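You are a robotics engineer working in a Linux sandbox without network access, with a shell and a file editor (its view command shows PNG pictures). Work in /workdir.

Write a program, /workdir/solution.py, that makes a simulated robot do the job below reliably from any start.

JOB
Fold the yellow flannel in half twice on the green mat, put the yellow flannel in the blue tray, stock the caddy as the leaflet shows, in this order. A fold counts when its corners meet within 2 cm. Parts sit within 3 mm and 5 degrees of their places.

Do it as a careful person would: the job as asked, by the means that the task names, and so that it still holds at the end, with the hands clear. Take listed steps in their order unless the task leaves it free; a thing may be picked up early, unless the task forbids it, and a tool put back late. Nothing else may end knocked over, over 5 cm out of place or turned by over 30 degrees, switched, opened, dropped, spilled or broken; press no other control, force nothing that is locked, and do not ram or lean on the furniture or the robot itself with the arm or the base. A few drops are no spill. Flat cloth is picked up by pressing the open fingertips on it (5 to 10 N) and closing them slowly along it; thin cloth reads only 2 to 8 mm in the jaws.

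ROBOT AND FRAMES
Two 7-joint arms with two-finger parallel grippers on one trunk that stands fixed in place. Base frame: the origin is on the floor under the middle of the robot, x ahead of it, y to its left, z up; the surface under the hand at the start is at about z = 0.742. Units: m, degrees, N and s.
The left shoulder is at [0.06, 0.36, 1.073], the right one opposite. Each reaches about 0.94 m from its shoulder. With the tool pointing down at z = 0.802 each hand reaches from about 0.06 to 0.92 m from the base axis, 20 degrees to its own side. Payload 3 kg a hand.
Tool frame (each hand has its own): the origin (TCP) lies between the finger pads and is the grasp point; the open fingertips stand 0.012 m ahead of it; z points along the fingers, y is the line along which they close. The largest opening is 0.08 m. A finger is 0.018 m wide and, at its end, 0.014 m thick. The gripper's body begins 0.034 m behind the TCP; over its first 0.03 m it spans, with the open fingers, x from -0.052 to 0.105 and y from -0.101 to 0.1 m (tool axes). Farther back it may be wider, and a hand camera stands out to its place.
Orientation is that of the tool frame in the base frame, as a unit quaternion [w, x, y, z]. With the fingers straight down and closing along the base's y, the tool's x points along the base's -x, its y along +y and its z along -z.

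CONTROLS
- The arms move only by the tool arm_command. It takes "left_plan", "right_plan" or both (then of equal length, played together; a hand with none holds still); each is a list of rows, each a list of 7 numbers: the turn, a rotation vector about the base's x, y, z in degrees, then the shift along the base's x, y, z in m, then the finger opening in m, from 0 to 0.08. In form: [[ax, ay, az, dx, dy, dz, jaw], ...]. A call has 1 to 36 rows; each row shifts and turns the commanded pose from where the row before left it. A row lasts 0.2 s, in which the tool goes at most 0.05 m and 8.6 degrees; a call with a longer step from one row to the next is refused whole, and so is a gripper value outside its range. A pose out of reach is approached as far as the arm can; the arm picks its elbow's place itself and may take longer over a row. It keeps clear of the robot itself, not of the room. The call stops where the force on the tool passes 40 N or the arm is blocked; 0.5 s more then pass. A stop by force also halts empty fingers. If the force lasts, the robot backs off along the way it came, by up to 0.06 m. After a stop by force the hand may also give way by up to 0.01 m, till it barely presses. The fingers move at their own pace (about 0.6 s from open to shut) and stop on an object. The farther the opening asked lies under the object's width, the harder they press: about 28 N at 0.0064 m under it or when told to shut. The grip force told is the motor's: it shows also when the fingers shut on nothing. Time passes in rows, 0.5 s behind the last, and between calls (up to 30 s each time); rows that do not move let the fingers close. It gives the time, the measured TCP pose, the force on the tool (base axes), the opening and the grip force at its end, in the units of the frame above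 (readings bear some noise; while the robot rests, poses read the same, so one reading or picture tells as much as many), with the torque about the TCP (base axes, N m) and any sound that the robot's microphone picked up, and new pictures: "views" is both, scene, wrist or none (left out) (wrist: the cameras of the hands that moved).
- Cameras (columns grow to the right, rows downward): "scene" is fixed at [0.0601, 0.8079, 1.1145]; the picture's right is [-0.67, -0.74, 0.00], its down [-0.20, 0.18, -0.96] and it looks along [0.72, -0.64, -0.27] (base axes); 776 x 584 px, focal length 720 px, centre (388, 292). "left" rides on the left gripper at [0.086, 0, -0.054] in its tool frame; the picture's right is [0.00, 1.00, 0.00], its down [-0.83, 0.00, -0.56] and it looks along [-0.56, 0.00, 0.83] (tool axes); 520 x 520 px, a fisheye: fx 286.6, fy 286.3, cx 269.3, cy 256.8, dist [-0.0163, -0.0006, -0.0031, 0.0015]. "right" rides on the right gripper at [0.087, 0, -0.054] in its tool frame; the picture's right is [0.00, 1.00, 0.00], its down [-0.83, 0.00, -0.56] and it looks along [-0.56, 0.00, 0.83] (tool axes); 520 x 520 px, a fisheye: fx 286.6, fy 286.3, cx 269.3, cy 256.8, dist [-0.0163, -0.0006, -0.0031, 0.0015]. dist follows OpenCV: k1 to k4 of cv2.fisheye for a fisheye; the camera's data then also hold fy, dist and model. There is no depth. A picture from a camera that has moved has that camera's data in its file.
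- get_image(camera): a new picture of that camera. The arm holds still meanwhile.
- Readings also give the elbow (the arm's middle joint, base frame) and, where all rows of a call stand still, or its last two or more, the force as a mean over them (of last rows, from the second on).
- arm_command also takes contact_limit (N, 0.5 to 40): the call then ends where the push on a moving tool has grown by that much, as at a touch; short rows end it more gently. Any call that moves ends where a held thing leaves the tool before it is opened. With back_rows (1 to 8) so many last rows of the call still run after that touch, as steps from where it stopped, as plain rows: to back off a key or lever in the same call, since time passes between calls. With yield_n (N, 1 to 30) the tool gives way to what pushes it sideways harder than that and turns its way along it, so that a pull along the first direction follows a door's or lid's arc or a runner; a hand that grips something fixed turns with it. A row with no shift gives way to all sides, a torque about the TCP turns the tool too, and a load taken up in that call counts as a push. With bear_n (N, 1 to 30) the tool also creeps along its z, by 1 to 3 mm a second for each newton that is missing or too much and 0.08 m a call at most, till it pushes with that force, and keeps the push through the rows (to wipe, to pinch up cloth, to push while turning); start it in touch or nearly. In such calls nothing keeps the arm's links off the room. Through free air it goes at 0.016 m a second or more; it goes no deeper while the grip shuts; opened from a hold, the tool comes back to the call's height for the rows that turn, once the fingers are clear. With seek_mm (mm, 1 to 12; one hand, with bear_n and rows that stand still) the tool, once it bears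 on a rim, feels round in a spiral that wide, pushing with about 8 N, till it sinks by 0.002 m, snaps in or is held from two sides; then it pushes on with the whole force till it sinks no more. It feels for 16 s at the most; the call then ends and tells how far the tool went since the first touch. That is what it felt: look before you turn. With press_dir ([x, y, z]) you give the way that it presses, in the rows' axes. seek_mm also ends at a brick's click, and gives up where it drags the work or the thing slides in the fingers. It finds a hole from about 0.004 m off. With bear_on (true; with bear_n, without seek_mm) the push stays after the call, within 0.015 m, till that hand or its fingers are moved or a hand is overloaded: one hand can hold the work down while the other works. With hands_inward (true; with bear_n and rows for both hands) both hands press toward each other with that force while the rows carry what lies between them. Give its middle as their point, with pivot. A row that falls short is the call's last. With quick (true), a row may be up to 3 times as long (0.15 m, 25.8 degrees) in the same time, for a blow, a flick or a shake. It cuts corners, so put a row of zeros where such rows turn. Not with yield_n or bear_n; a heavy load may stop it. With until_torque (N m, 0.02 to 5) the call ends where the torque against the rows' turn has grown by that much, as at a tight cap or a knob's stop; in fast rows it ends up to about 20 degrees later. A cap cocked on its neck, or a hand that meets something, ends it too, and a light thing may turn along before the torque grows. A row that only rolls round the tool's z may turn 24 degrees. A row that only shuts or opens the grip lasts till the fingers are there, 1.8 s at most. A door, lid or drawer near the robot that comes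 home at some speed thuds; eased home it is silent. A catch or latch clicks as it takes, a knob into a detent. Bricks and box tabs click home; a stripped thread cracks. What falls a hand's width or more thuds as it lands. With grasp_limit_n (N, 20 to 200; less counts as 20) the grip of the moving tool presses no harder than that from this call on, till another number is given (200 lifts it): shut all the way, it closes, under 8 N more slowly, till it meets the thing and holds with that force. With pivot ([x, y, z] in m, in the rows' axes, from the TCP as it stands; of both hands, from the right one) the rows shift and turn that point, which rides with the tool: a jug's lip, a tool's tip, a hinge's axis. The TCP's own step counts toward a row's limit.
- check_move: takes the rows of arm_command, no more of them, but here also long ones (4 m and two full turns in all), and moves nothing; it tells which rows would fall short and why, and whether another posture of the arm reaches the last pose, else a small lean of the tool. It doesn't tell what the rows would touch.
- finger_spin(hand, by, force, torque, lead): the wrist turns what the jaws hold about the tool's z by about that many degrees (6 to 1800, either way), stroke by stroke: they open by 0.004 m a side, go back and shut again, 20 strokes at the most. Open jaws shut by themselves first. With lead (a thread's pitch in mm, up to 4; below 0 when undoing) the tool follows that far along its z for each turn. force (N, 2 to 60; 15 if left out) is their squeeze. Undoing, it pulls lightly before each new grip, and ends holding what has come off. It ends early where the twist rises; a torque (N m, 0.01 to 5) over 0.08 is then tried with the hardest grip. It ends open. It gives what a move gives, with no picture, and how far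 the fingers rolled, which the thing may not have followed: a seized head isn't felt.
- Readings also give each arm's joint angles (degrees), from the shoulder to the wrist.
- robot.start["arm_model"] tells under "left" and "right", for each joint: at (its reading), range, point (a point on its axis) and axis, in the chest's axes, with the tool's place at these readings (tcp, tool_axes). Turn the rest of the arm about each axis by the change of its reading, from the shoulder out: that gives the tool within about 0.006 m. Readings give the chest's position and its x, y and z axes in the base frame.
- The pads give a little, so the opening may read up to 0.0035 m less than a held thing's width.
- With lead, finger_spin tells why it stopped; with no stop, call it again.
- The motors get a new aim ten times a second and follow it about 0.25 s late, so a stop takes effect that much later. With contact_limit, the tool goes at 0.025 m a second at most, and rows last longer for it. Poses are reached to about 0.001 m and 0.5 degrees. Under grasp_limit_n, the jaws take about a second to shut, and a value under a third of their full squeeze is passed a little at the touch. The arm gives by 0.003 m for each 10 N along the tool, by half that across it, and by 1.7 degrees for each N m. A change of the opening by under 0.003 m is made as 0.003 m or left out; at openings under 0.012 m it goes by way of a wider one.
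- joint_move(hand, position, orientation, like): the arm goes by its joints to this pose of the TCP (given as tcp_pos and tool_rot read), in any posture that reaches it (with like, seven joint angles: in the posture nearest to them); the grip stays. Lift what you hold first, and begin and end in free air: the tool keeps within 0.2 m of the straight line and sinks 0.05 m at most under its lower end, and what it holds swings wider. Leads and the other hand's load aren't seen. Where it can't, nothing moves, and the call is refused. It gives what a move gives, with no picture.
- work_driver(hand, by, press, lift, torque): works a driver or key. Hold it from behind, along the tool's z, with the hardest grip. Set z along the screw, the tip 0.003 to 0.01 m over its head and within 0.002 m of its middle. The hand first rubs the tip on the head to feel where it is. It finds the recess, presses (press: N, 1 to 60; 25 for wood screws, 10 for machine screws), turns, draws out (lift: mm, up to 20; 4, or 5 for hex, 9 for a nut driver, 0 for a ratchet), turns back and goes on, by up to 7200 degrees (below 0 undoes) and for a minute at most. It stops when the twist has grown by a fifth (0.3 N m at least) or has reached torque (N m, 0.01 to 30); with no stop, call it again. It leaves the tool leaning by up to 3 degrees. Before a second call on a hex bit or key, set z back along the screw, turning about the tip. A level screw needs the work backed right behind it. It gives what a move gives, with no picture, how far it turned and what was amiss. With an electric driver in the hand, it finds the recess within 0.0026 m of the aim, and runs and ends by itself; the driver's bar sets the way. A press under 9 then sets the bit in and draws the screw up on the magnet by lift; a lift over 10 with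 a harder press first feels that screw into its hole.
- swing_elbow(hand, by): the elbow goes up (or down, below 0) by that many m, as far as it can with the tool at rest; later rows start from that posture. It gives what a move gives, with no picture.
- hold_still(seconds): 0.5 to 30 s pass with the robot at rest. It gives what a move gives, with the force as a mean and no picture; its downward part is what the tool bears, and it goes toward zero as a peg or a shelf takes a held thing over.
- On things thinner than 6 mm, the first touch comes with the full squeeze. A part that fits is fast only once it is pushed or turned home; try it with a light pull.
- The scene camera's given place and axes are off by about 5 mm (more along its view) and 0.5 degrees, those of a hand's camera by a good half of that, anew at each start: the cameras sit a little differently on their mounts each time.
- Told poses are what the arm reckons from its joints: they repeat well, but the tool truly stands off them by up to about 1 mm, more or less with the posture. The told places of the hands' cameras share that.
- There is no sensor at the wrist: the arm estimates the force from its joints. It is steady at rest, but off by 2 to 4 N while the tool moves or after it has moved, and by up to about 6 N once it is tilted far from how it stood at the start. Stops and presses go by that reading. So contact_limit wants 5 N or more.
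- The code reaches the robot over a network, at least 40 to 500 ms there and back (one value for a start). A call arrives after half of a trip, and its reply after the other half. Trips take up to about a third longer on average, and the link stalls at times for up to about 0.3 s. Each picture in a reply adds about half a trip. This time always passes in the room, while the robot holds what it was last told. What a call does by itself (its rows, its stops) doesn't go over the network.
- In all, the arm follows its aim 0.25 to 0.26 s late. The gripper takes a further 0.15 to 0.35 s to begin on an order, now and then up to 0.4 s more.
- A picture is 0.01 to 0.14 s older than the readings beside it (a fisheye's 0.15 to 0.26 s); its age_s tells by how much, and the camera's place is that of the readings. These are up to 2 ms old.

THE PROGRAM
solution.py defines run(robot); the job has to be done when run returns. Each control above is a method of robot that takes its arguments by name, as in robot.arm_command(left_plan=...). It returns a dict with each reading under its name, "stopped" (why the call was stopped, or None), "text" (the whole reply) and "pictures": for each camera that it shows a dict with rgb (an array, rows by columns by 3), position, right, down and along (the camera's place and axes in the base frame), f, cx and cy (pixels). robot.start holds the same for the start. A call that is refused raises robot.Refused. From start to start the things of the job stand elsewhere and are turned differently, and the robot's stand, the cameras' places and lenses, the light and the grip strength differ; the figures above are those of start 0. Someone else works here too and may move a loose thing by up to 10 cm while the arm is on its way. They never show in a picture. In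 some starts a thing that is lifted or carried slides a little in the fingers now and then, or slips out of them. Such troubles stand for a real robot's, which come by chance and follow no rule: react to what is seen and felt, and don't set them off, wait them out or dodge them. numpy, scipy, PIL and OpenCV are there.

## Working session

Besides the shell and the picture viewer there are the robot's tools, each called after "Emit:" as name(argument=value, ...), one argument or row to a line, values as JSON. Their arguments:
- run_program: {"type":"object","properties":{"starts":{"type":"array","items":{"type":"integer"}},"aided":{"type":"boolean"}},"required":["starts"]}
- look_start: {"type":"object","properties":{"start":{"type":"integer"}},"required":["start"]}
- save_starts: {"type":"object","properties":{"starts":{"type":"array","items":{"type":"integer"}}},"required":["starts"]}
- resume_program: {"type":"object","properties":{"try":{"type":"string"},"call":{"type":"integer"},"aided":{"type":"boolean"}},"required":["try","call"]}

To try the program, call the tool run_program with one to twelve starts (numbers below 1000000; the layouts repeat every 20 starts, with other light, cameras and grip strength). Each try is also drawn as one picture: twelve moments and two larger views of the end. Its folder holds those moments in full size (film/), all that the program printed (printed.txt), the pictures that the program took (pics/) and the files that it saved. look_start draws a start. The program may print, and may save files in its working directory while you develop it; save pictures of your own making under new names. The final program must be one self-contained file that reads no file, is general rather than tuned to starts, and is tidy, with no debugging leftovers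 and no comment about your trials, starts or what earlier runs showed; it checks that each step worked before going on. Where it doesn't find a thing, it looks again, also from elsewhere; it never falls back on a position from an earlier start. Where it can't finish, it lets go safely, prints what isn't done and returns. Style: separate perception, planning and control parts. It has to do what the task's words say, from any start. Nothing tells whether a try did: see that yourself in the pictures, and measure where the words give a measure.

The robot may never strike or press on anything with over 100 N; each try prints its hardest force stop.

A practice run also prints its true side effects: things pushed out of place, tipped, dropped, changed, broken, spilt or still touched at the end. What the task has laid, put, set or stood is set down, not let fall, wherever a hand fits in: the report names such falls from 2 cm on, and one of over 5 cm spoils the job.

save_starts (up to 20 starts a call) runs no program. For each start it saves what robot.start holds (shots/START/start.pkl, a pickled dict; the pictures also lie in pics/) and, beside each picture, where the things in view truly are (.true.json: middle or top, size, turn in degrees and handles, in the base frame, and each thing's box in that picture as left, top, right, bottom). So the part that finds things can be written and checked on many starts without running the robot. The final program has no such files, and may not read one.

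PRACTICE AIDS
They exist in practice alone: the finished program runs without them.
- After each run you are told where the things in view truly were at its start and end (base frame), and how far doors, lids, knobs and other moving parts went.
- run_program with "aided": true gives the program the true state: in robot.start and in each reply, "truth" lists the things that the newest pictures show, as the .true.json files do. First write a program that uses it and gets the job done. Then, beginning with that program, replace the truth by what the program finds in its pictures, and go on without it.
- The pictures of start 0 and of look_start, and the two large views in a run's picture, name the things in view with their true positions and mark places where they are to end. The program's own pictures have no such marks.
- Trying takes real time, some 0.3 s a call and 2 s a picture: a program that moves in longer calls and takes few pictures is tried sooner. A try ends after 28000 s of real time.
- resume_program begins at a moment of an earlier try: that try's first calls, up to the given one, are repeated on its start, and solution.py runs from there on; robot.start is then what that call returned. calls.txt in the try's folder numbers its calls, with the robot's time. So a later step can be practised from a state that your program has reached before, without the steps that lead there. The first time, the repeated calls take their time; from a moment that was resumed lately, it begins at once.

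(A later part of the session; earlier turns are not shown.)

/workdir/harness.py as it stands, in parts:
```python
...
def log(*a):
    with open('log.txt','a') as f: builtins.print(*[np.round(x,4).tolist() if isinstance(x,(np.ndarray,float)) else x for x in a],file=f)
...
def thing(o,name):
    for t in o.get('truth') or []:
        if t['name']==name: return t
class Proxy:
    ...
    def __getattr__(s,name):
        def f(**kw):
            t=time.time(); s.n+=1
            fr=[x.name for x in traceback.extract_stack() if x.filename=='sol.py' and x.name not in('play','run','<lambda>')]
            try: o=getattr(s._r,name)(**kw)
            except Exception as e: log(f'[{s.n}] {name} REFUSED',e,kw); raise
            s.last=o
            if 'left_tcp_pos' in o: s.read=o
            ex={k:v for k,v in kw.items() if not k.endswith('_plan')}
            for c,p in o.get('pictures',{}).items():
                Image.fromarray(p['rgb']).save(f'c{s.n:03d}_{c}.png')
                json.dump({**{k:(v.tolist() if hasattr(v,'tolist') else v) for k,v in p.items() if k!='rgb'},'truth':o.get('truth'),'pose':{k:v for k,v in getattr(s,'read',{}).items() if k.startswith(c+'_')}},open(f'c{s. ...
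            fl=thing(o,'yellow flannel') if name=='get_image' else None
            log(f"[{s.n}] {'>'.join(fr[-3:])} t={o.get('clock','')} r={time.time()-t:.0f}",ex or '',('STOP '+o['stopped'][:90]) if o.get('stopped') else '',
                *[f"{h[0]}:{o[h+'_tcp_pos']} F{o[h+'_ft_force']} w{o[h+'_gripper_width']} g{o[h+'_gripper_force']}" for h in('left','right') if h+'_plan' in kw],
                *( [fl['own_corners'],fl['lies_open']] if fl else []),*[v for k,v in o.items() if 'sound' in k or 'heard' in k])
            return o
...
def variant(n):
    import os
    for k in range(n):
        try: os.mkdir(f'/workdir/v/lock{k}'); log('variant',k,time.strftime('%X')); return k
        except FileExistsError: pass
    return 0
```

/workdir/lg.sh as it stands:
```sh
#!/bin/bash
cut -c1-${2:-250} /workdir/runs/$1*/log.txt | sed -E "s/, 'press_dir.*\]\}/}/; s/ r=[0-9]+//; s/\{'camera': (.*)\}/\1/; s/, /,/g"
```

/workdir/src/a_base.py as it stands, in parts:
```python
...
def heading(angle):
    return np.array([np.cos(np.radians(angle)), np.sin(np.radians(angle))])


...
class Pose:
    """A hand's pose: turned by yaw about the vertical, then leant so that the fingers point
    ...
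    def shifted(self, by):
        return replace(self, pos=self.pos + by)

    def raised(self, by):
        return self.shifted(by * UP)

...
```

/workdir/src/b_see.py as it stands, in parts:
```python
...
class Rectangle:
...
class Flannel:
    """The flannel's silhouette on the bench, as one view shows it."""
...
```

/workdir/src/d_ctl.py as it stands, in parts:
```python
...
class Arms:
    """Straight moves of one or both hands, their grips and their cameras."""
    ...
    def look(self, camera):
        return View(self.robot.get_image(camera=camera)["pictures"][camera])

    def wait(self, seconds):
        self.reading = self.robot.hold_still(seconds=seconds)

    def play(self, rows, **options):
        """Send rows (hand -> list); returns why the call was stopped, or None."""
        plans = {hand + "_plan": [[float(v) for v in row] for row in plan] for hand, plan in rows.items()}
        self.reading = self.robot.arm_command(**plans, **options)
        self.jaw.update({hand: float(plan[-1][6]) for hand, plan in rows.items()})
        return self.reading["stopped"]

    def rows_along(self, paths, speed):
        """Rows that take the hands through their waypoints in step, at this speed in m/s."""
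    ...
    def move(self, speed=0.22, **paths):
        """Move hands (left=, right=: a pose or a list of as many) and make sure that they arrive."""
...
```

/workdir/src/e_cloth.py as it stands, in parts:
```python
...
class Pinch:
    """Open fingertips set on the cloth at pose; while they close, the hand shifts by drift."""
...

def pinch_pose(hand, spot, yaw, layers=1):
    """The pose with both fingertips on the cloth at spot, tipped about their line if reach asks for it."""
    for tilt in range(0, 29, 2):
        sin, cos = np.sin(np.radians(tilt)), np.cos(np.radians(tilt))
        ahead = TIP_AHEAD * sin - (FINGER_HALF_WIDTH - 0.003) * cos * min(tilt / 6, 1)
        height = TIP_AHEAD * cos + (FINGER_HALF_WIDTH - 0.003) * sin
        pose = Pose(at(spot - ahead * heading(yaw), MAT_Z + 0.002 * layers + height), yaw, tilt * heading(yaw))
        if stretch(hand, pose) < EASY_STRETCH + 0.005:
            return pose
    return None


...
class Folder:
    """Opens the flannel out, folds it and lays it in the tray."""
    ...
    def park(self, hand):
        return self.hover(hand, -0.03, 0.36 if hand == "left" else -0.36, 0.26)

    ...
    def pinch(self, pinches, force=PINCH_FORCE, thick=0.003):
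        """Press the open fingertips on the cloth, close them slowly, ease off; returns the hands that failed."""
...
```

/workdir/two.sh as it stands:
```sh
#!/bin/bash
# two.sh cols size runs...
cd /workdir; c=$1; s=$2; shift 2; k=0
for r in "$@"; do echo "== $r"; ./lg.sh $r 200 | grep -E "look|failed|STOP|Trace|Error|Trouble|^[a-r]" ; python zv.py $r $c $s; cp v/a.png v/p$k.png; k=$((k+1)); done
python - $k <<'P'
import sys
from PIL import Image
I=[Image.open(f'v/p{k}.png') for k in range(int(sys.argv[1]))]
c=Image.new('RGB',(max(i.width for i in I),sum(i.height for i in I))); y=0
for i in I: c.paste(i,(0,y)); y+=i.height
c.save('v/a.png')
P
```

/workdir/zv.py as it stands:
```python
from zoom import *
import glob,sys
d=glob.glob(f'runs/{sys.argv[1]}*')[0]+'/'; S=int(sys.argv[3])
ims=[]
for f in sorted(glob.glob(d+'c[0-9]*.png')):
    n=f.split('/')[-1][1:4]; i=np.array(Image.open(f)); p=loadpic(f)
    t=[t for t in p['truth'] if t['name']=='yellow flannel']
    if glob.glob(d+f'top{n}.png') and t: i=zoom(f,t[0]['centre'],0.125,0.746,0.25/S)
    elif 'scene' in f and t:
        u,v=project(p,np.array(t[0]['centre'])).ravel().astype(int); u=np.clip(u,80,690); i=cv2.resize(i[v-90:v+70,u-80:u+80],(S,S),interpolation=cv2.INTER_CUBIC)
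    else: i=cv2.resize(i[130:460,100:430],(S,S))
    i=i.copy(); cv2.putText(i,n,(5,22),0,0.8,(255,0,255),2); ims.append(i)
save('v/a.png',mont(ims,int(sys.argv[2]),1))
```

View /workdir/v/a.png

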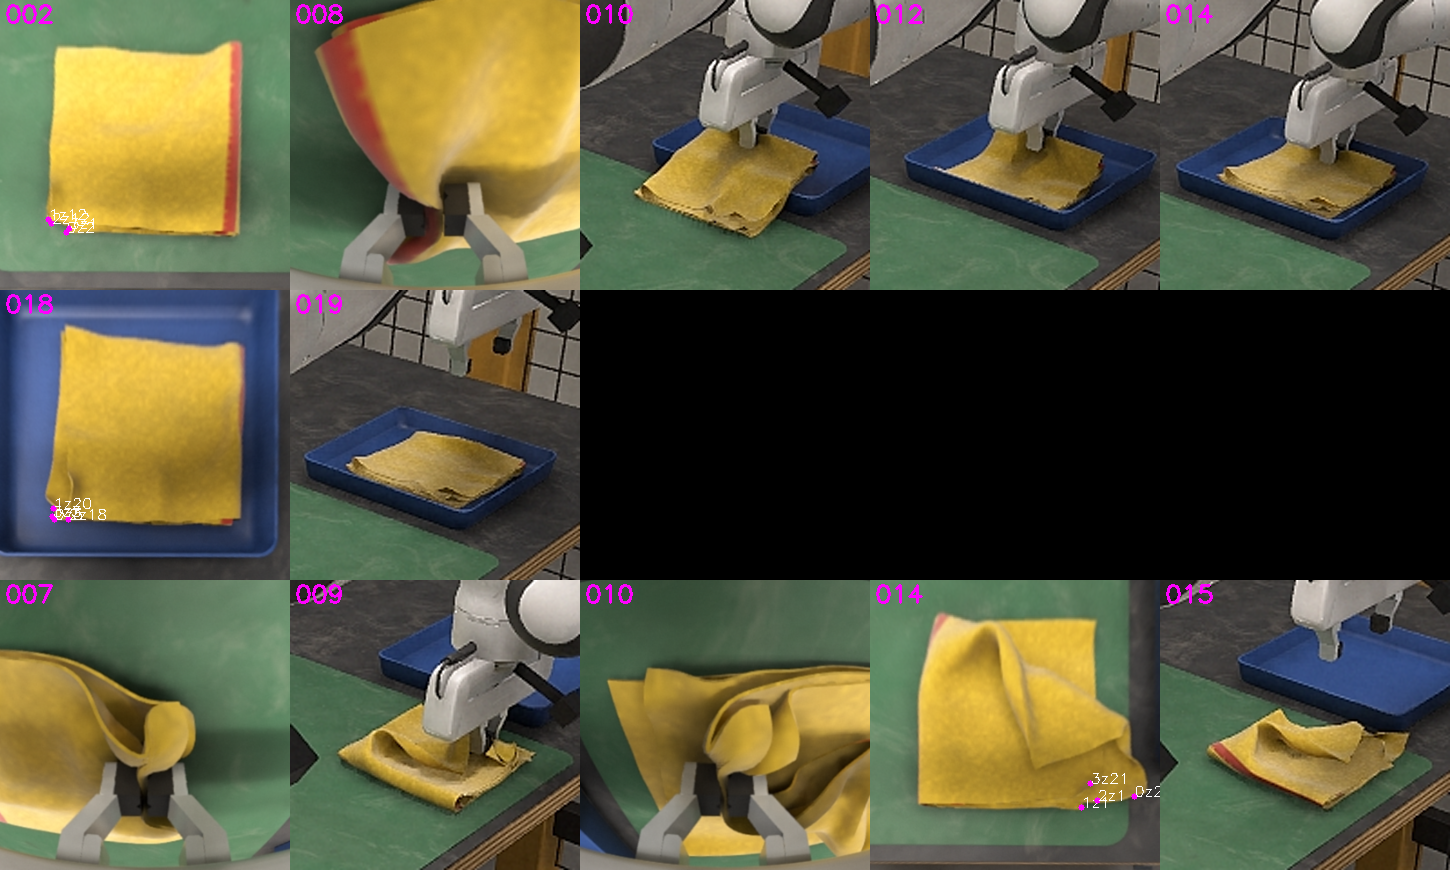

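```bash
cd /workdir; rm -rf v/lock*; tail -4 runs/030_start16/calls.txt | cut -c1-150; tail -4 runs/032_start16/calls.txt | cut -c1-150; cat > solution.py <<'E'
import sys; sys.path.insert(0,'/workdir')
import harness, numpy as np, time
from harness import log
from dataclasses import replace
def f(m,p):
    V=harness.variant(3)
    A=m.Arms(p); mat=m.Rectangle(np.array([0.758,-0.12]),np.array([0.41,0.42]),0); F=m.Folder(A,mat)
    def survey(x,y):
        A.jaw['right']=0.08
        A.move(right=[A.pose('right').raised(0.08),m.Pose(np.array([x-0.05,y,0.742+0.17]))])
        return m.Flannel(A.look('right'),np.array([x,y]))
    def corners(): return np.array(harness.thing(p.last,'yellow flannel')['own_corners'])
    def scoop(tip,inward,yaw,jaw,out=0.005,lean=1.8,thick=0.003):
        pose=m.pinch_pose('right',tip+(jaw/2-out)*inward,yaw,1)
        pose=replace(pose,lean=pose.lean+lean*inward)
        P={'right':m.Pinch(pose,jaw,jaw*0.5*inward)}
        A.move(right=pose.raised(0.08))
        log('failed',F.pinch(P,thick=thick)); A.look('right')
    s=[-1,1][V]
    fl=m.Flannel(A.look('right'),np.array([0.66,-0.12])); o=fl.outline; x=0.66; q=o[abs(o[:,0]-x)<0.01]; y=s*(s*q[:,1]).max(); log('crease',x,y)
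    scoop(np.array([x,y]),np.array([0,-s*1.]),0,0.04,0.004,4,0.012)
    Y=-90*s; y0=-0.1
    Q=lambda x,y,h,yaw:m.Pose(np.array([x,y,0.742+h]),yaw)
    A.move(speed=0.15,right=[Q(x,y-s*0.03,0.1,0),Q(x,y-s*0.05,0.19,0),Q(0.52,y0,0.19,Y)]); A.wait(0.6); A.look('scene')
    A.move(speed=0.12,right=[Q(0.52,y0,0.11,Y),Q(0.6,y0,0.08,Y)]); A.look('scene')
    A.move(speed=0.12,right=[Q(0.70,y0,0.04,Y),Q(0.75,y0,0.025,Y)]); A.look('scene')
    A.play({'right':[[0,0,0,0.005,0,0.0,w] for w in (0.014,0.022,0.03)]+[[0]*6+[0.03]]*2})
    A.move(speed=0.08,right=A.pose('right').raised(0.05))
    survey(0.68,y0); A.look('scene')
def run(robot): harness.run(robot,f)
E
```

```text
111 222.1 s arm_command
112 224.3 s arm_command
113 224.4 s get_image
114 225.0 s get_image
106 218.0 s arm_command
107 219.8 s arm_command
108 220.1 s get_image
109 220.7 s get_image
```

Emit:
resume_program(
  try="030_start16",
  call=112,
  aided=true,
)

```text
start 16: the program ran to its end; ended at 259 s after 22 calls; force stops 0; side effects: none; picture: runs/033_start16/film.png
truly, at the start (base frame, m): yellow flannel middle [0.71, -0.179, 0.763], its own corners [[0.667, -0.08, 0.743], [0.755, -0.17, 0.743], [0.656, -0.277, 0.743], [0.766, -0.172, 0.773]], 20% lying open; green mat top [0.758, -0.12, 0.742], turned -90.0 degrees; tray top [0.728, -0.46, 0.744], turned -90.0 degrees; polishing caddy middle [0.844, 0.282, 0.756], turned -105.0 degrees; polish bottle middle [0.718, 0.316, 0.783], turned -35.0 degrees; large felt bob middle [0.679, 0.244, 0.771], turned -51.0 degrees; small felt bob middle [0.682, 0.125, 0.773], turned 137.0 degrees; compound bar middle [0.593, 0.26, 0.767], turned -9.0 degrees; compound bar middle [0.585, 0.2, 0.767], turned 28.0 degrees; compound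 bar middle [0.796, 0.129, 0.767], turned -141.0 degrees; blue tray middle [0.728, -0.46, 0.755], turned -90.0 degrees
truly, at the end (base frame, m): yellow flannel middle [0.685, -0.101, 0.751], its own corners [[0.601, -0.146, 0.743], [0.607, -0.15, 0.757], [0.63, -0.174, 0.758], [0.602, -0.128, 0.743]], 25% lying open; green mat top [0.758, -0.12, 0.742], turned -90.0 degrees; tray top [0.728, -0.46, 0.744], turned -90.0 degrees; polishing caddy middle [0.844, 0.282, 0.756], turned -105.0 degrees; polish bottle middle [0.718, 0.316, 0.783], turned -35.0 degrees; large felt bob middle [0.679, 0.244, 0.771], turned -51.0 degrees; small felt bob middle [0.682, 0.125, 0.773], turned 137.0 degrees; compound bar middle [0.593, 0.26, 0.767], turned -9.0 degrees; compound bar middle [0.585, 0.2, 0.767], turned 28.0 degrees; compound bar middle [0.796, 0.129, 0.767], turned -141.0 degrees; blue tray middle [0.728, -0.46, 0.755], turned -90.0 degrees
```

Emit:
resume_program(
  try="032_start16",
  call=107,
  aided=true,
)

```text
start 16: the program ran to its end; ended at 250 s after 19 calls; force stops 0; side effects: none; picture: runs/034_start16/film.png
truly, at the start (base frame, m): yellow flannel middle [0.71, -0.179, 0.763], its own corners [[0.667, -0.08, 0.743], [0.755, -0.17, 0.743], [0.656, -0.277, 0.743], [0.766, -0.172, 0.773]], 20% lying open; green mat top [0.758, -0.12, 0.742], turned -90.0 degrees; tray top [0.728, -0.46, 0.744], turned -90.0 degrees; polishing caddy middle [0.844, 0.282, 0.756], turned -105.0 degrees; polish bottle middle [0.718, 0.316, 0.783], turned -35.0 degrees; large felt bob middle [0.679, 0.244, 0.771], turned -51.0 degrees; small felt bob middle [0.682, 0.125, 0.773], turned 137.0 degrees; compound bar middle [0.593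, 0.26, 0.767], turned -9.0 degrees; compound bar middle [0.585, 0.2, 0.767], turned 28.0 degrees; compound bar middle [0.796, 0.129, 0.767], turned -141.0 degrees; blue tray middle [0.728, -0.46, 0.755], turned -90.0 degrees
truly, at the end (base frame, m): yellow flannel middle [0.685, -0.108, 0.748], its own corners [[0.565, -0.074, 0.76], [0.611, -0.051, 0.745], [0.605, -0.048, 0.743], [0.624, -0.079, 0.762]], 27% lying open; green mat top [0.758, -0.12, 0.742], turned -90.0 degrees; tray top [0.728, -0.46, 0.744], turned -90.0 degrees; polishing caddy middle [0.844, 0.282, 0.756], turned -105.0 degrees; polish bottle middle [0.718, 0.316, 0.783], turned -35.0 degrees; large felt bob middle [0.679, 0.244, 0.771], turned -51.0 degrees; small felt bob middle [0.682, 0.125, 0.773], turned 137.0 degrees; compound bar middle [0.593, 0.26, 0.767], turned -9.0 degrees; compound bar middle [0.585, 0.2, 0.767], turned 28.0 degrees; compound bar middle [0.796, 0.129, 0.767], turned -141.0 degrees; blue tray middle [0.728, -0.46, 0.755], turned -90.0 degrees
```

```bash
cd /workdir; ./two.sh 4 330 033 034
```

```text
== 033
[1] look t= 'right'  [[0.587,0.017,0.744],[0.614,-0.01,0.759],[0.621,-0.002,0.766],[0.59,0.014,0.743]] 0.24
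crease 0.66 -0.14
failed []
[10] look t= 'right'  [[0.587,0.019,0.744],[0.611,-0.005,0.758],[0.617,0.005,0.764],[0.59,0.014,0.743]] 0.23
[13] look t= 'scene'  [[0.542,-0.112,0.762],[0.517,-0.134,0.769],[0.497,-0.151,0.787],[0.546,-0.103,0.769]] 0.11
[15] look t= 'scene'  [[0.537,-0.122,0.679],[0.507,-0.13,0.688],[0.51,-0.161,0.709],[0.546,-0.103,0.696]] 0.17
[17] look t= 'scene'  [[0.597,-0.147,0.743],[0.603,-0.15,0.756],[0.626,-0.174,0.758],[0.598,-0.129,0.743]] 0.25
[21] look t= 'right'  [[0.601,-0.146,0.743],[0.607,-0.15,0.757],[0.63,-0.174,0.758],[0.602,-0.128,0.743]] 0.25
[22] look t= 'scene'  [[0.601,-0.146,0.743],[0.607,-0.15,0.757],[0.63,-0.174,0.758],[0.602,-0.128,0.743]] 0.25
== 034
[1] look t= 'right'  [[0.594,-0.334,0.762],[0.585,-0.288,0.743],[0.591,-0.302,0.743],[0.606,-0.296,0.763]] 0.26
crease 0.66 -0.147
failed []
[7] look t= 'right'  [[0.595,-0.331,0.762],[0.585,-0.288,0.743],[0.591,-0.302,0.743],[0.608,-0.29,0.764]] 0.23
[10] look t= 'scene'  [[0.493,-0.078,0.729],[0.532,-0.062,0.78],[0.558,-0.077,0.77],[0.492,-0.084,0.787]] 0.08
[12] look t= 'scene'  [[0.486,-0.086,0.658],[0.532,-0.067,0.696],[0.537,-0.056,0.72],[0.497,-0.084,0.719]] 0.16
[14] look t= 'scene'  [[0.561,-0.073,0.76],[0.607,-0.051,0.745],[0.601,-0.047,0.743],[0.62,-0.079,0.762]] 0.26
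[18] look t= 'right'  [[0.565,-0.074,0.76],[0.611,-0.051,0.745],[0.605,-0.048,0.743],[0.624,-0.079,0.762]] 0.27
[19] look t= 'scene'  [[0.565,-0.074,0.76],[0.611,-0.051,0.745],[0.605,-0.048,0.743],[0.624,-0.079,0.762]] 0.27
```

View /workdir/v/a.png

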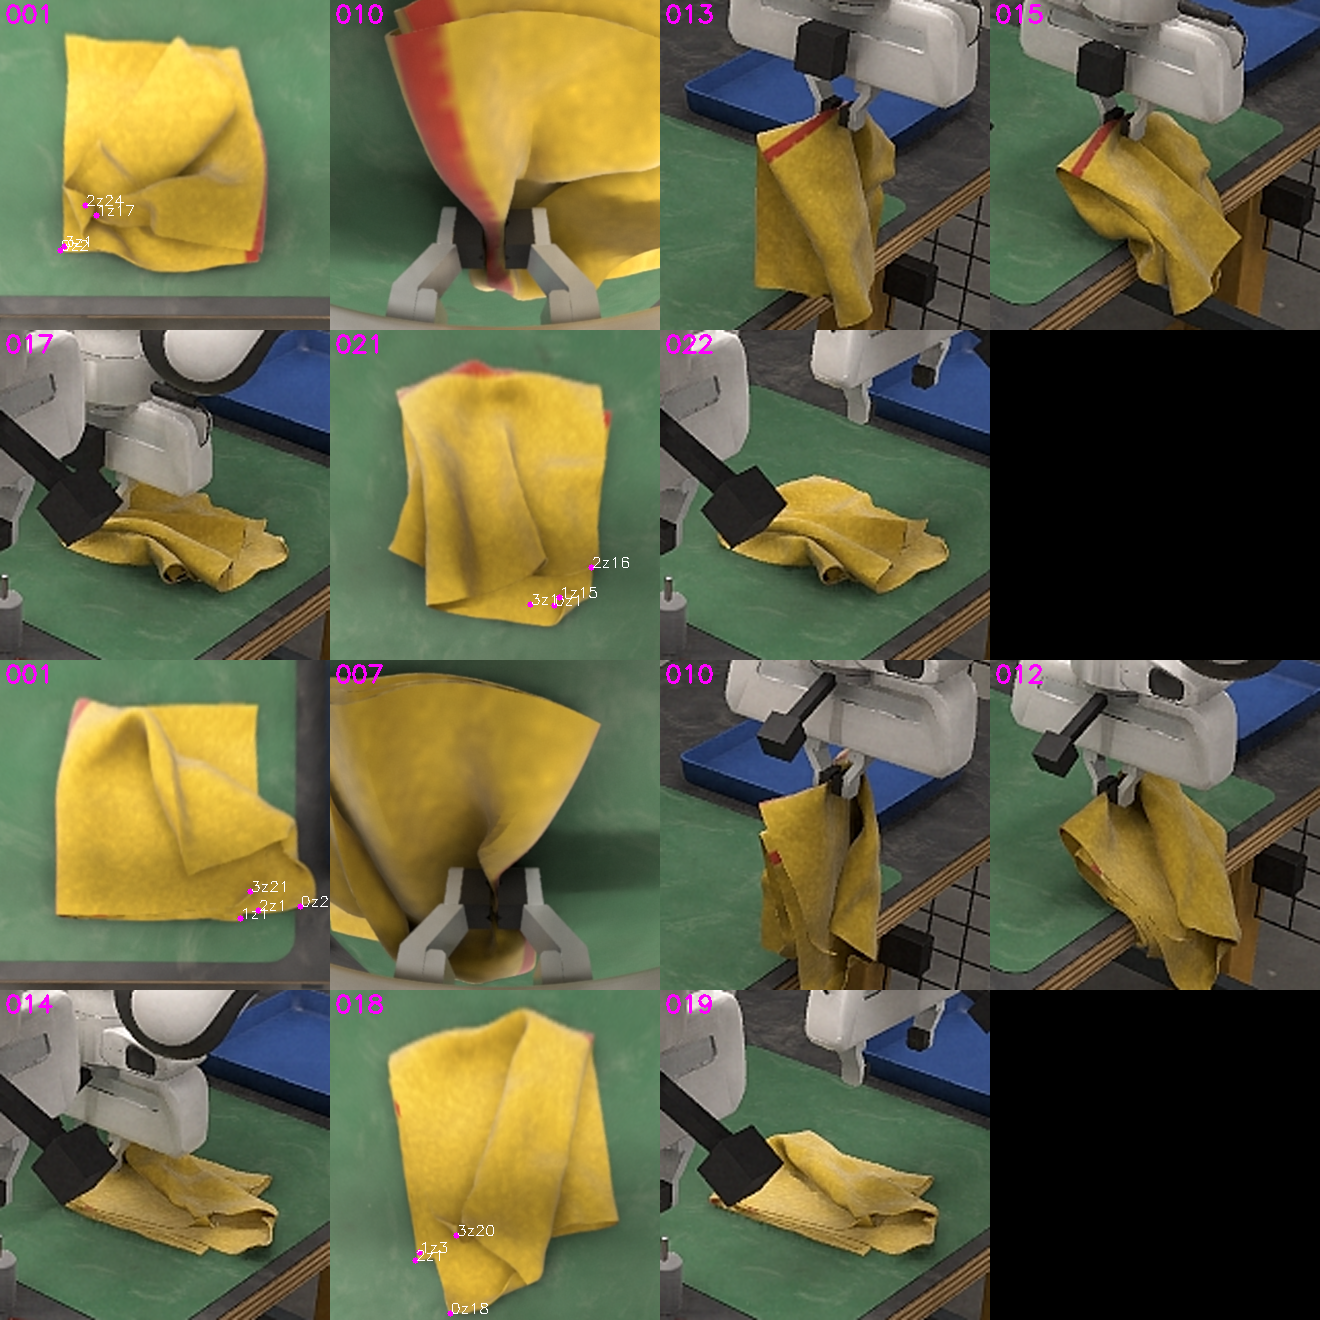

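```bash
cd /workdir; rm -rf v/lock*; python - <<'E'
s=open('src/e_cloth.py').read()
s=s.replace("def pinch_pose(hand, spot, yaw, layers=1):","def pinch_pose(hand, spot, yaw, layers=1, least_tilt=0):").replace("for tilt in range(0, 29, 2):","for tilt in range(least_tilt, 29, 2):")
open('src/e_cloth.py','w').write(s)
E
cat > solution.py <<'E'
import sys; sys.path.insert(0,'/workdir')
import harness, numpy as np, time
from harness import log
from dataclasses import replace
def f(m,p):
    V=harness.variant(3)
    A=m.Arms(p); mat=m.Rectangle(np.array([0.758,-0.12]),np.array([0.41,0.42]),0); F=m.Folder(A,mat)
    def survey(x,y):
        A.jaw['right']=0.08
        A.move(right=[A.pose('right').raised(0.08),m.Pose(np.array([x-0.05,y,0.742+0.17]))])
        return m.Flannel(A.look('right'),np.array([x,y]))
    s=[-1,1][V]; inward=np.array([0,-s*1.]); T=14
    fl=m.Flannel(A.look('right'),np.array([0.66,-0.12])); o=fl.outline
    P={}
    for h,x,yaw in(('left',0.606,0),('right',0.724,180)):
        q=o[abs(o[:,0]-x)<0.006]; y=s*(s*q[:,1]).max(); log('crease',x,y); j=0.036
        pose=m.pinch_pose(h,np.array([x,y])+(j/2-0.004)*inward,yaw,1,T)
        P[h]=m.Pinch(replace(pose,lean=pose.lean+3*inward),j,j/2*inward)
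    A.move(right=[A.pose('right').raised(0.03),P['right'].pose.raised(0.12)])
    A.move(left=P['left'].pose.shifted([0,0.25,0.12]))
    A.move(left=P['left'].pose.raised(0.12)); log('joints',A.reading['left_joint angles'],A.reading['right_joint angles'])
    log('failed',F.pinch(P,thick=0.012)); A.look('scene')
    span=np.linalg.norm(A.pose('left').pos-A.pose('right').pos)+0.004; c=(A.pose('left').pos+A.pose('right').pos)/2
    def B(x,y,h,a):
        d=m.heading(a)
        return {'left':m.Pose(m.at(np.array([x,y])-d*span/2,0.742+h),a,T*d),'right':m.Pose(m.at(np.array([x,y])+d*span/2,0.742+h),180+a,-T*d)}
    def go(*st,speed=0.13):
        b=[B(*x) for x in st]; A.move(speed=speed,**{h:[x[h] for x in b] for h in m.HANDS})
    y0=-0.08
    go((c[0],c[1]-s*0.02,0.1,0),(c[0],c[1]-s*0.04,0.19,0),(0.62,y0,0.19,-45),(0.52,y0,0.19,-90)); A.wait(0.6); A.look('scene')
    go((0.52,y0,0.11,-90),(0.6,y0,0.08,-90)); A.look('scene')
    go((0.70,y0,0.04,-90),(0.75,y0,0.025,-90)); A.look('scene')
    A.play({h:[[0,0,0,0.004,0,0.0,w] for w in (0.014,0.022,0.03)]+[[0]*6+[0.03]]*2 for h in m.HANDS})
    A.move(speed=0.08,**{h:A.pose(h).raised(0.06) for h in m.HANDS})
    A.move(left=[A.pose('left').shifted([-0.05,0.15,0.1]),F.park('left')])
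    survey(0.68,y0); A.look('scene')
def run(robot): harness.run(robot,f)
E
```

```text
(no output)
```

Emit:
resume_program(
  try="030_start16",
  call=112,
  aided=true,
)

```text
start 16: the program ran to its end; ended at 236 s after 4 calls; force stops 0; side effects: none; picture: runs/035_start16/film.png
truly, at the start (base frame, m): yellow flannel middle [0.71, -0.179, 0.763], its own corners [[0.667, -0.08, 0.743], [0.755, -0.17, 0.743], [0.656, -0.277, 0.743], [0.766, -0.172, 0.773]], 20% lying open; green mat top [0.758, -0.12, 0.742], turned -90.0 degrees; tray top [0.728, -0.46, 0.744], turned -90.0 degrees; polishing caddy middle [0.844, 0.282, 0.756], turned -105.0 degrees; polish bottle middle [0.718, 0.316, 0.783], turned -35.0 degrees; large felt bob middle [0.679, 0.244, 0.771], turned -51.0 degrees; small felt bob middle [0.682, 0.125, 0.773], turned 137.0 degrees; compound bar middle [0.593, 0.26, 0.767], turned -9.0 degrees; compound bar middle [0.585, 0.2, 0.767], turned 28.0 degrees; compound bar middle [0.796, 0.129, 0.767], turned -141.0 degrees; blue tray middle [0.728, -0.46, 0.755], turned -90.0 degrees
truly, at the end (base frame, m): yellow flannel middle [0.652, -0.062, 0.752], its own corners [[0.587, 0.017, 0.744], [0.614, -0.01, 0.759], [0.621, -0.002, 0.766], [0.59, 0.014, 0.743]], 24% lying open; green mat top [0.758, -0.12, 0.742], turned -90.0 degrees; tray top [0.728, -0.46, 0.744], turned -90.0 degrees; polishing caddy middle [0.844, 0.282, 0.756], turned -105.0 degrees; polish bottle middle [0.718, 0.316, 0.783], turned -35.0 degrees; large felt bob middle [0.679, 0.244, 0.771], turned -51.0 degrees; small felt bob middle [0.682, 0.125, 0.773], turned 137.0 degrees; compound bar middle [0.593, 0.26, 0.767], turned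 -9.0 degrees; compound bar middle [0.585, 0.2, 0.767], turned 28.0 degrees; compound bar middle [0.796, 0.129, 0.767], turned -141.0 degrees; blue tray middle [0.728, -0.46, 0.755], turned -90.0 degrees
EXC Trouble('the left hand fell short of [ 0.609 -0.124  0.877]') at call 4
```

```bash
cd /workdir; ./two.sh 4 330 035
```

```text
== 035
[1] look t= 'right'  [[0.587,0.017,0.744],[0.614,-0.01,0.759],[0.621,-0.002,0.766],[0.59,0.014,0.743]] 0.24
crease 0.606 -0.138
crease 0.724 -0.1238
Traceback (most recent call last):
sol.Trouble: the left hand fell short of [ 0.609 -0.124  0.877]
```

View /workdir/v/a.png

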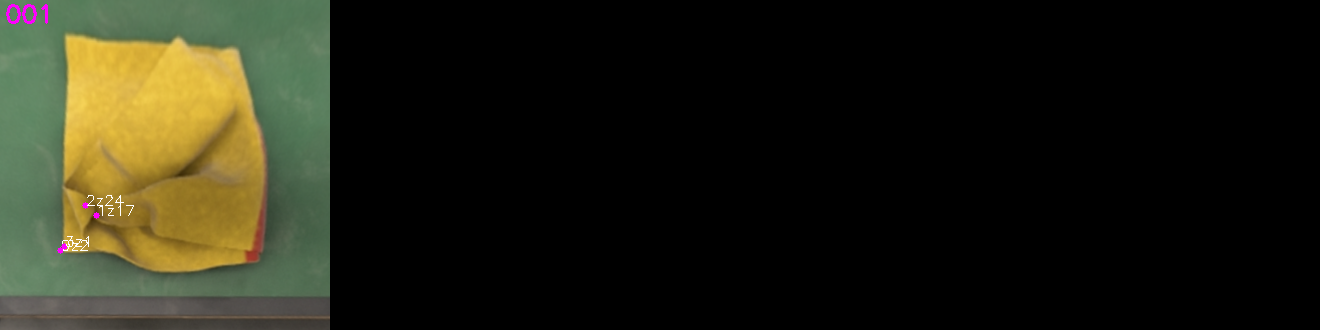

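```bash
cd /workdir; ./lg.sh 035 300 | head -12; ls runs/035_start16/film runs/035_start16/pics | head -40
```

```text
variant 0 00:51:06
[1] look t= 'right'  [[0.587,0.017,0.744],[0.614,-0.01,0.759],[0.621,-0.002,0.766],[0.59,0.014,0.743]] 0.24
crease 0.606 -0.138
crease 0.724 -0.1238
[2] move t=230.9   r:[0.7209,-0.1106,0.8781] F[-1.1,0.7,-0.2] w0.0796 g0.1
[3] move t=233.7   l:[0.608,0.125,0.8774] F[-1.3,0.0,1.4] w0.0801 g0.0
[4] move t=236.1   l:[0.6084,-0.0585,0.8765] F[-0.7,-0.7,0.8] w0.0801 g0.1
Traceback (most recent call last):
  File "/workdir/harness.py",line 54,in run
    try: (f or (lambda m,p:m.run(p)))(m,p)
         ~~~~~~~~~~~~~~~~~~~~~~~~~~~~^^^^^
  File "solution.py",line 21,in f
runs/035_start16/film:
00_222s.png
01_222s.png
02_222s.png
03_236s.png
04_236s.png
05_236s.png
06_236s.png
07_236s.png
08_236s.png
09_236s.png
10_236s.png
11_236s.png

runs/035_start16/pics:
150_right.json
150_right.png
```

View /workdir/runs/035_start16/film.png

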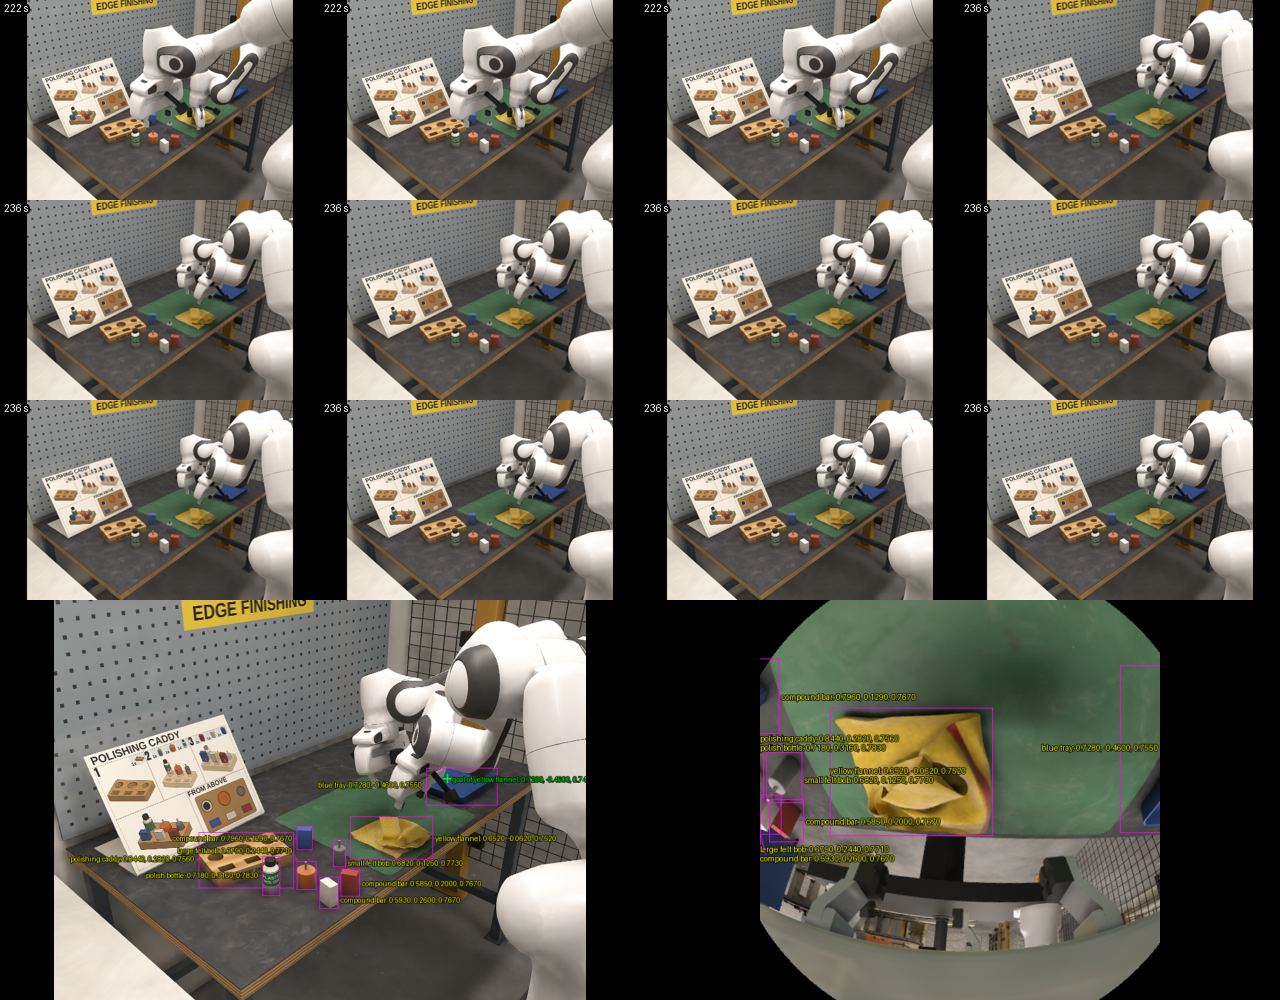

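```bash
cd /workdir; rm -rf v/lock*; cat > solution.py <<'E'
import sys; sys.path.insert(0,'/workdir')
import harness, numpy as np, time, re
from harness import log
from dataclasses import replace
def f(m,p):
    A=m.Arms(p)
    def B(x,y,h,a,T,span):
        d=m.heading(a)
        return {'left':m.Pose(m.at(np.array([x,y])-d*span/2,0.742+h),a,T*d),'right':m.Pose(m.at(np.array([x,y])+d*span/2,0.742+h),180+a,-T*d)}
    A.move(**B(0.67,-0.08,0.2,-90,0,0.3))
    for a in (-90,-60,-45,-20,0):
        A.move(**B(0.67,-0.08,0.13,a,10,0.26))
        for T in (0,10,20,27):
            first=A.rows_along({h:[q] for h,q in B(0.67,-0.08,0.03,a,T,0.22).items()},0.25)
            d=m.heading(a); n=len(first['left'])
            rows={h+'_plan':[[float(v) for v in r] for r in first[h]+[[0,0,0,*(s*d*0.0035),0,0.08]]*24] for h,s in(('left',1),('right',-1))}
            o=p.check_move(**rows); log('cfg',a,T,n,o['text'][:420].replace('\n',' | '))
def run(robot): harness.run(robot,f)
E
```

```text
(no output)
```

Emit:
run_program(
  starts=[16],
  aided=true,
)

```text
start 16: the program ran to its end; ended at 5 s after 3 calls; force stops 0; side effects: none; picture: runs/036_start16/film.png
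truly, at the start (base frame, m): yellow flannel middle [0.71, -0.179, 0.763], its own corners [[0.667, -0.08, 0.743], [0.755, -0.17, 0.743], [0.656, -0.277, 0.743], [0.766, -0.172, 0.773]], 20% lying open; green mat top [0.758, -0.12, 0.742], turned -90.0 degrees; tray top [0.728, -0.46, 0.744], turned -90.0 degrees; polishing caddy middle [0.844, 0.282, 0.756], turned -105.0 degrees; polish bottle middle [0.718, 0.316, 0.783], turned -35.0 degrees; large felt bob middle [0.679, 0.244, 0.771], turned -51.0 degrees; small felt bob middle [0.682, 0.125, 0.773], turned 137.0 degrees; compound bar middle [0.593, 0.26, 0.767], turned -9.0 degrees; compound bar middle [0.585, 0.2, 0.767], turned 28.0 degrees; compound bar middle [0.796, 0.129, 0.767], turned -141.0 degrees; blue tray middle [0.728, -0.46, 0.755], turned -90.0 degrees
truly, at the end (base frame, m): yellow flannel middle [0.71, -0.179, 0.763], its own corners [[0.667, -0.08, 0.743], [0.755, -0.17, 0.743], [0.656, -0.277, 0.743], [0.766, -0.172, 0.773]], 20% lying open; green mat top [0.758, -0.12, 0.742], turned -90.0 degrees; tray top [0.728, -0.46, 0.744], turned -90.0 degrees; polishing caddy middle [0.844, 0.282, 0.756], turned -105.0 degrees; polish bottle middle [0.718, 0.316, 0.783], turned -35.0 degrees; large felt bob middle [0.679, 0.244, 0.771], turned -51.0 degrees; small felt bob middle [0.682, 0.125, 0.773], turned 137.0 degrees; compound bar middle [0.593, 0.26, 0.767], turned -9.0 degrees; compound bar middle [0.585, 0.2, 0.767], turned 28.0 degrees; compound bar middle [0.796, 0.129, 0.767], turned -141.0 degrees; blue tray middle [0.728, -0.46, 0.755], turned -90.0 degrees
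EXC KeyError('left_tcp_pos') at call 3
```

```bash
cd /workdir; grep -E "^cfg|Trouble" runs/036*/log.txt | cut -c1-330
```

```text
(no output)
```

```bash
cd /workdir; sed -i "s/for h in('left','right') if h+'_plan' in kw\]/for h in('left','right') if h+'_plan' in kw and h+'_tcp_pos' in o]/" harness.py
```

```text
(no output)
```

Emit:
run_program(
  starts=[16],
)

```text
start 16: the program ran to its end; ended at 11 s after 22 calls; force stops 0; side effects: none; picture: runs/037_start16/film.png
truly, at the start (base frame, m): yellow flannel middle [0.71, -0.179, 0.763], its own corners [[0.667, -0.08, 0.743], [0.755, -0.17, 0.743], [0.656, -0.277, 0.743], [0.766, -0.172, 0.773]], 20% lying open; green mat top [0.758, -0.12, 0.742], turned -90.0 degrees; tray top [0.728, -0.46, 0.744], turned -90.0 degrees; polishing caddy middle [0.844, 0.282, 0.756], turned -105.0 degrees; polish bottle middle [0.718, 0.316, 0.783], turned -35.0 degrees; large felt bob middle [0.679, 0.244, 0.771], turned -51.0 degrees; small felt bob middle [0.682, 0.125, 0.773], turned 137.0 degrees; compound bar middle [0.593, 0.26, 0.767], turned -9.0 degrees; compound bar middle [0.585, 0.2, 0.767], turned 28.0 degrees; compound bar middle [0.796, 0.129, 0.767], turned -141.0 degrees; blue tray middle [0.728, -0.46, 0.755], turned -90.0 degrees
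truly, at the end (base frame, m): yellow flannel middle [0.71, -0.179, 0.763], its own corners [[0.667, -0.08, 0.743], [0.755, -0.17, 0.743], [0.656, -0.277, 0.743], [0.766, -0.172, 0.773]], 20% lying open; green mat top [0.758, -0.12, 0.742], turned -90.0 degrees; tray top [0.728, -0.46, 0.744], turned -90.0 degrees; polishing caddy middle [0.844, 0.282, 0.756], turned -105.0 degrees; polish bottle middle [0.718, 0.316, 0.783], turned -35.0 degrees; large felt bob middle [0.679, 0.244, 0.771], turned -51.0 degrees; small felt bob middle [0.682, 0.125, 0.773], turned 137.0 degrees; compound bar middle [0.593, 0.26, 0.767], turned -9.0 degrees; compound bar middle [0.585, 0.2, 0.767], turned 28.0 degrees; compound bar middle [0.796, 0.129, 0.767], turned -141.0 degrees; blue tray middle [0.728, -0.46, 0.755], turned -90.0 degrees
EXC Trouble('the left hand fell short of [ 0.54  -0.08   0.872]') at call 22
```

```bash
cd /workdir; grep -E "^cfg|Trouble" runs/037*/log.txt | cut -c1-330
```

```text
cfg -90 0 3 every row is in reach
cfg -90 10 3 every row is in reach
cfg -90 20 3 every row is in reach
cfg -90 27 3 every row is in reach
cfg -60 0 3 every row is in reach
cfg -60 10 3 every row is in reach
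cfg -60 20 3 every row is in reach
cfg -60 27 3 every row is in reach
cfg -45 0 3 left hand would fall short: row 9 (row 9: the arm would meet the other arm; short by 0.004 m and 0.0 degrees; another posture of the arm reaches the last pose)
cfg -45 10 3 every row is in reach
cfg -45 20 3 every row is in reach
cfg -45 27 3 every row is in reach
cfg -20 0 3 every row is in reach
cfg -20 10 3 every row is in reach
cfg -20 20 3 right hand would fall short: row 2, 3 (row 2: the arm is stretched; short by 0.006 m and 1.0 degrees; another posture of the arm reaches the last pose)
cfg -20 27 3 right hand would fall short: row 1, 2, 3 (row 1: the arm is stretched; short by 0.004 m and 1.0 degrees; another posture of the arm reaches the last pose)
    raise Trouble(f"the {hand} hand fell short of {np.round(path[-1].pos, 3)}")
sol.Trouble: the left hand fell short of [ 0.54  -0.08   0.872]
```

```bash
cd /workdir; rm -rf v/lock*; cat > solution.py <<'E'
import sys; sys.path.insert(0,'/workdir')
import harness, numpy as np, time, re
from harness import log
from dataclasses import replace
def f(m,p):
    A=m.Arms(p)
    def B(x,y,h,a,T,span):
        d=m.heading(a); r=np.array([x,y])+d*0.06
        return {'left':m.Pose(m.at(r-d*span,0.742+h),a,T*d),'right':m.Pose(m.at(r,0.742+h),180+a,-T*d)}
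    A.move(**B(0.67,-0.08,0.2,-90,0,0.3))
    for a in (-90,-70,-50,-30):
        for T in (0,10,20,27):
            try: A.move(**B(0.69,-0.08,0.11,a,T,0.23))
            except m.Trouble as e: log('cfg',a,T,e); continue
            d=m.heading(a)
            o=p.check_move(left_plan=[[0,0,0,float(d[0]*0.005),float(d[1]*0.005),0,0.08]]*36)
            k=re.search(r'row (\d+)',o['text']); log('cfg',a,T,0.23-0.005*int(k[1]) if k else None,re.sub(r'row [\d, ]+\(','',o['text'])[:150].replace('\n',' | '))
def run(robot): harness.run(robot,f)
E
```

```text
(no output)
```

Emit:
run_program(
  starts=[16],
  aided=true,
)

```text
start 16: the program ran to its end; ended at 26 s after 33 calls; force stops 0; side effects: none; picture: runs/038_start16/film.png
truly, at the start (base frame, m): yellow flannel middle [0.71, -0.179, 0.763], its own corners [[0.667, -0.08, 0.743], [0.755, -0.17, 0.743], [0.656, -0.277, 0.743], [0.766, -0.172, 0.773]], 20% lying open; green mat top [0.758, -0.12, 0.742], turned -90.0 degrees; tray top [0.728, -0.46, 0.744], turned -90.0 degrees; polishing caddy middle [0.844, 0.282, 0.756], turned -105.0 degrees; polish bottle middle [0.718, 0.316, 0.783], turned -35.0 degrees; large felt bob middle [0.679, 0.244, 0.771], turned -51.0 degrees; small felt bob middle [0.682, 0.125, 0.773], turned 137.0 degrees; compound bar middle [0.593, 0.26, 0.767], turned -9.0 degrees; compound bar middle [0.585, 0.2, 0.767], turned 28.0 degrees; compound bar middle [0.796, 0.129, 0.767], turned -141.0 degrees; blue tray middle [0.728, -0.46, 0.755], turned -90.0 degrees
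truly, at the end (base frame, m): yellow flannel middle [0.71, -0.179, 0.763], its own corners [[0.667, -0.08, 0.743], [0.755, -0.17, 0.743], [0.656, -0.277, 0.743], [0.766, -0.172, 0.773]], 20% lying open; green mat top [0.758, -0.12, 0.742], turned -90.0 degrees; tray top [0.728, -0.46, 0.744], turned -90.0 degrees; polishing caddy middle [0.844, 0.282, 0.756], turned -105.0 degrees; polish bottle middle [0.718, 0.316, 0.783], turned -35.0 degrees; large felt bob middle [0.679, 0.244, 0.771], turned -51.0 degrees; small felt bob middle [0.682, 0.125, 0.773], turned 137.0 degrees; compound bar middle [0.593, 0.26, 0.767], turned -9.0 degrees; compound bar middle [0.585, 0.2, 0.767], turned 28.0 degrees; compound bar middle [0.796, 0.129, 0.767], turned -141.0 degrees; blue tray middle [0.728, -0.46, 0.755], turned -90.0 degrees
```

```bash
cd /workdir; grep -E "^cfg|Trouble" runs/038*/log.txt | cut -c1-330
```

```text
cfg -90 0 0.105 left hand would fall short: row 25: the arm would meet the other arm; short by 0.005 m and 0.0 degrees; no clear posture reaches the last pose from he
cfg -90 10 0.05 left hand would fall short: row 36: the arm would meet the other arm; short by 0.005 m and 0.0 degrees; no clear posture reaches the last pose from he
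cfg -90 20 None every row is in reach
cfg -90 27 None every row is in reach
cfg -70 0 0.095 left hand would fall short: row 27: the arm would meet the other arm; short by 0.005 m and 0.0 degrees; no clear posture reaches the last pose from he
cfg -70 10 0.055 left hand would fall short: row 35: the arm would meet the other arm; short by 0.004 m and 0.0 degrees; no clear posture reaches the last pose from he
cfg -70 20 None every row is in reach
cfg -70 27 None every row is in reach
cfg -50 0 0.16 left hand would fall short: row 14: the arm would meet the other arm; short by 0.005 m and 0.0 degrees; no clear posture reaches the last pose from he
cfg -50 10 0.105 left hand would fall short: row 25: the arm would meet the other arm; short by 0.004 m and 0.0 degrees; no clear posture reaches the last pose from he
cfg -50 20 None every row is in reach
cfg -50 27 None every row is in reach
cfg -30 0 0.195 left hand would fall short: row 7: the arm would meet the other arm; short by 0.005 m and 0.0 degrees; no clear posture reaches the last pose from her
cfg -30 10 0.13 left hand would fall short: row 20: the arm would meet the other arm; short by 0.004 m and 0.0 degrees; no clear posture reaches the last pose from he
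cfg -30 20 0.05 left hand would fall short: row 36: the arm would meet the other arm; short by 0.005 m and 0.0 degrees; no clear posture reaches the last pose from he
cfg -30 27 None every row is in reach
```

```bash
cd /workdir; rm -rf v/lock*; cat > solution.py <<'E'
import sys; sys.path.insert(0,'/workdir')
import harness, numpy as np, time, re
from harness import log
from dataclasses import replace
def f(m,p):
    A=m.Arms(p)
    A.move(left=m.Pose(np.array([0.55,0.25,0.92]),-20,15*m.heading(-20)),right=m.Pose(np.array([0.66,-0.2,0.95]),180))
    for y in (-0.19,-0.09,0.0):
      for TR in (0,10,16):
        try: A.move(right=m.Pose(np.array([0.725,y,0.83]),180,np.array([-TR,0.])))
        except m.Trouble as e: log('cfg',y,TR,e); continue
        out=[]
        for TL in (14,21,28):
            for yaw,dy in ((0,0),(-20,0),(-10,0.02),(-20,0.04)):
                P=m.Pose(np.array([0.605,y+dy,0.83]),yaw,TL*m.heading(yaw))
                rows=A.rows_along({'left':[P.shifted([0,0.12,0]),P]},0.2)['left']
                o=p.check_move(left_plan=[[float(v) for v in r] for r in rows]); t=o['text']
                k=re.search(r'fall short: row ([\d, ]+)',t)
                out.append(f"{TL}/{yaw}/{dy}:"+('ok' if not k else f"{len(k[1].split(','))}{'A' if 'other arm' in t else 'S' if 'stretch' in t else '?'}"))
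        log('cfg',y,TR,*out)
def run(robot): harness.run(robot,f)
E
```

```text
(no output)
```

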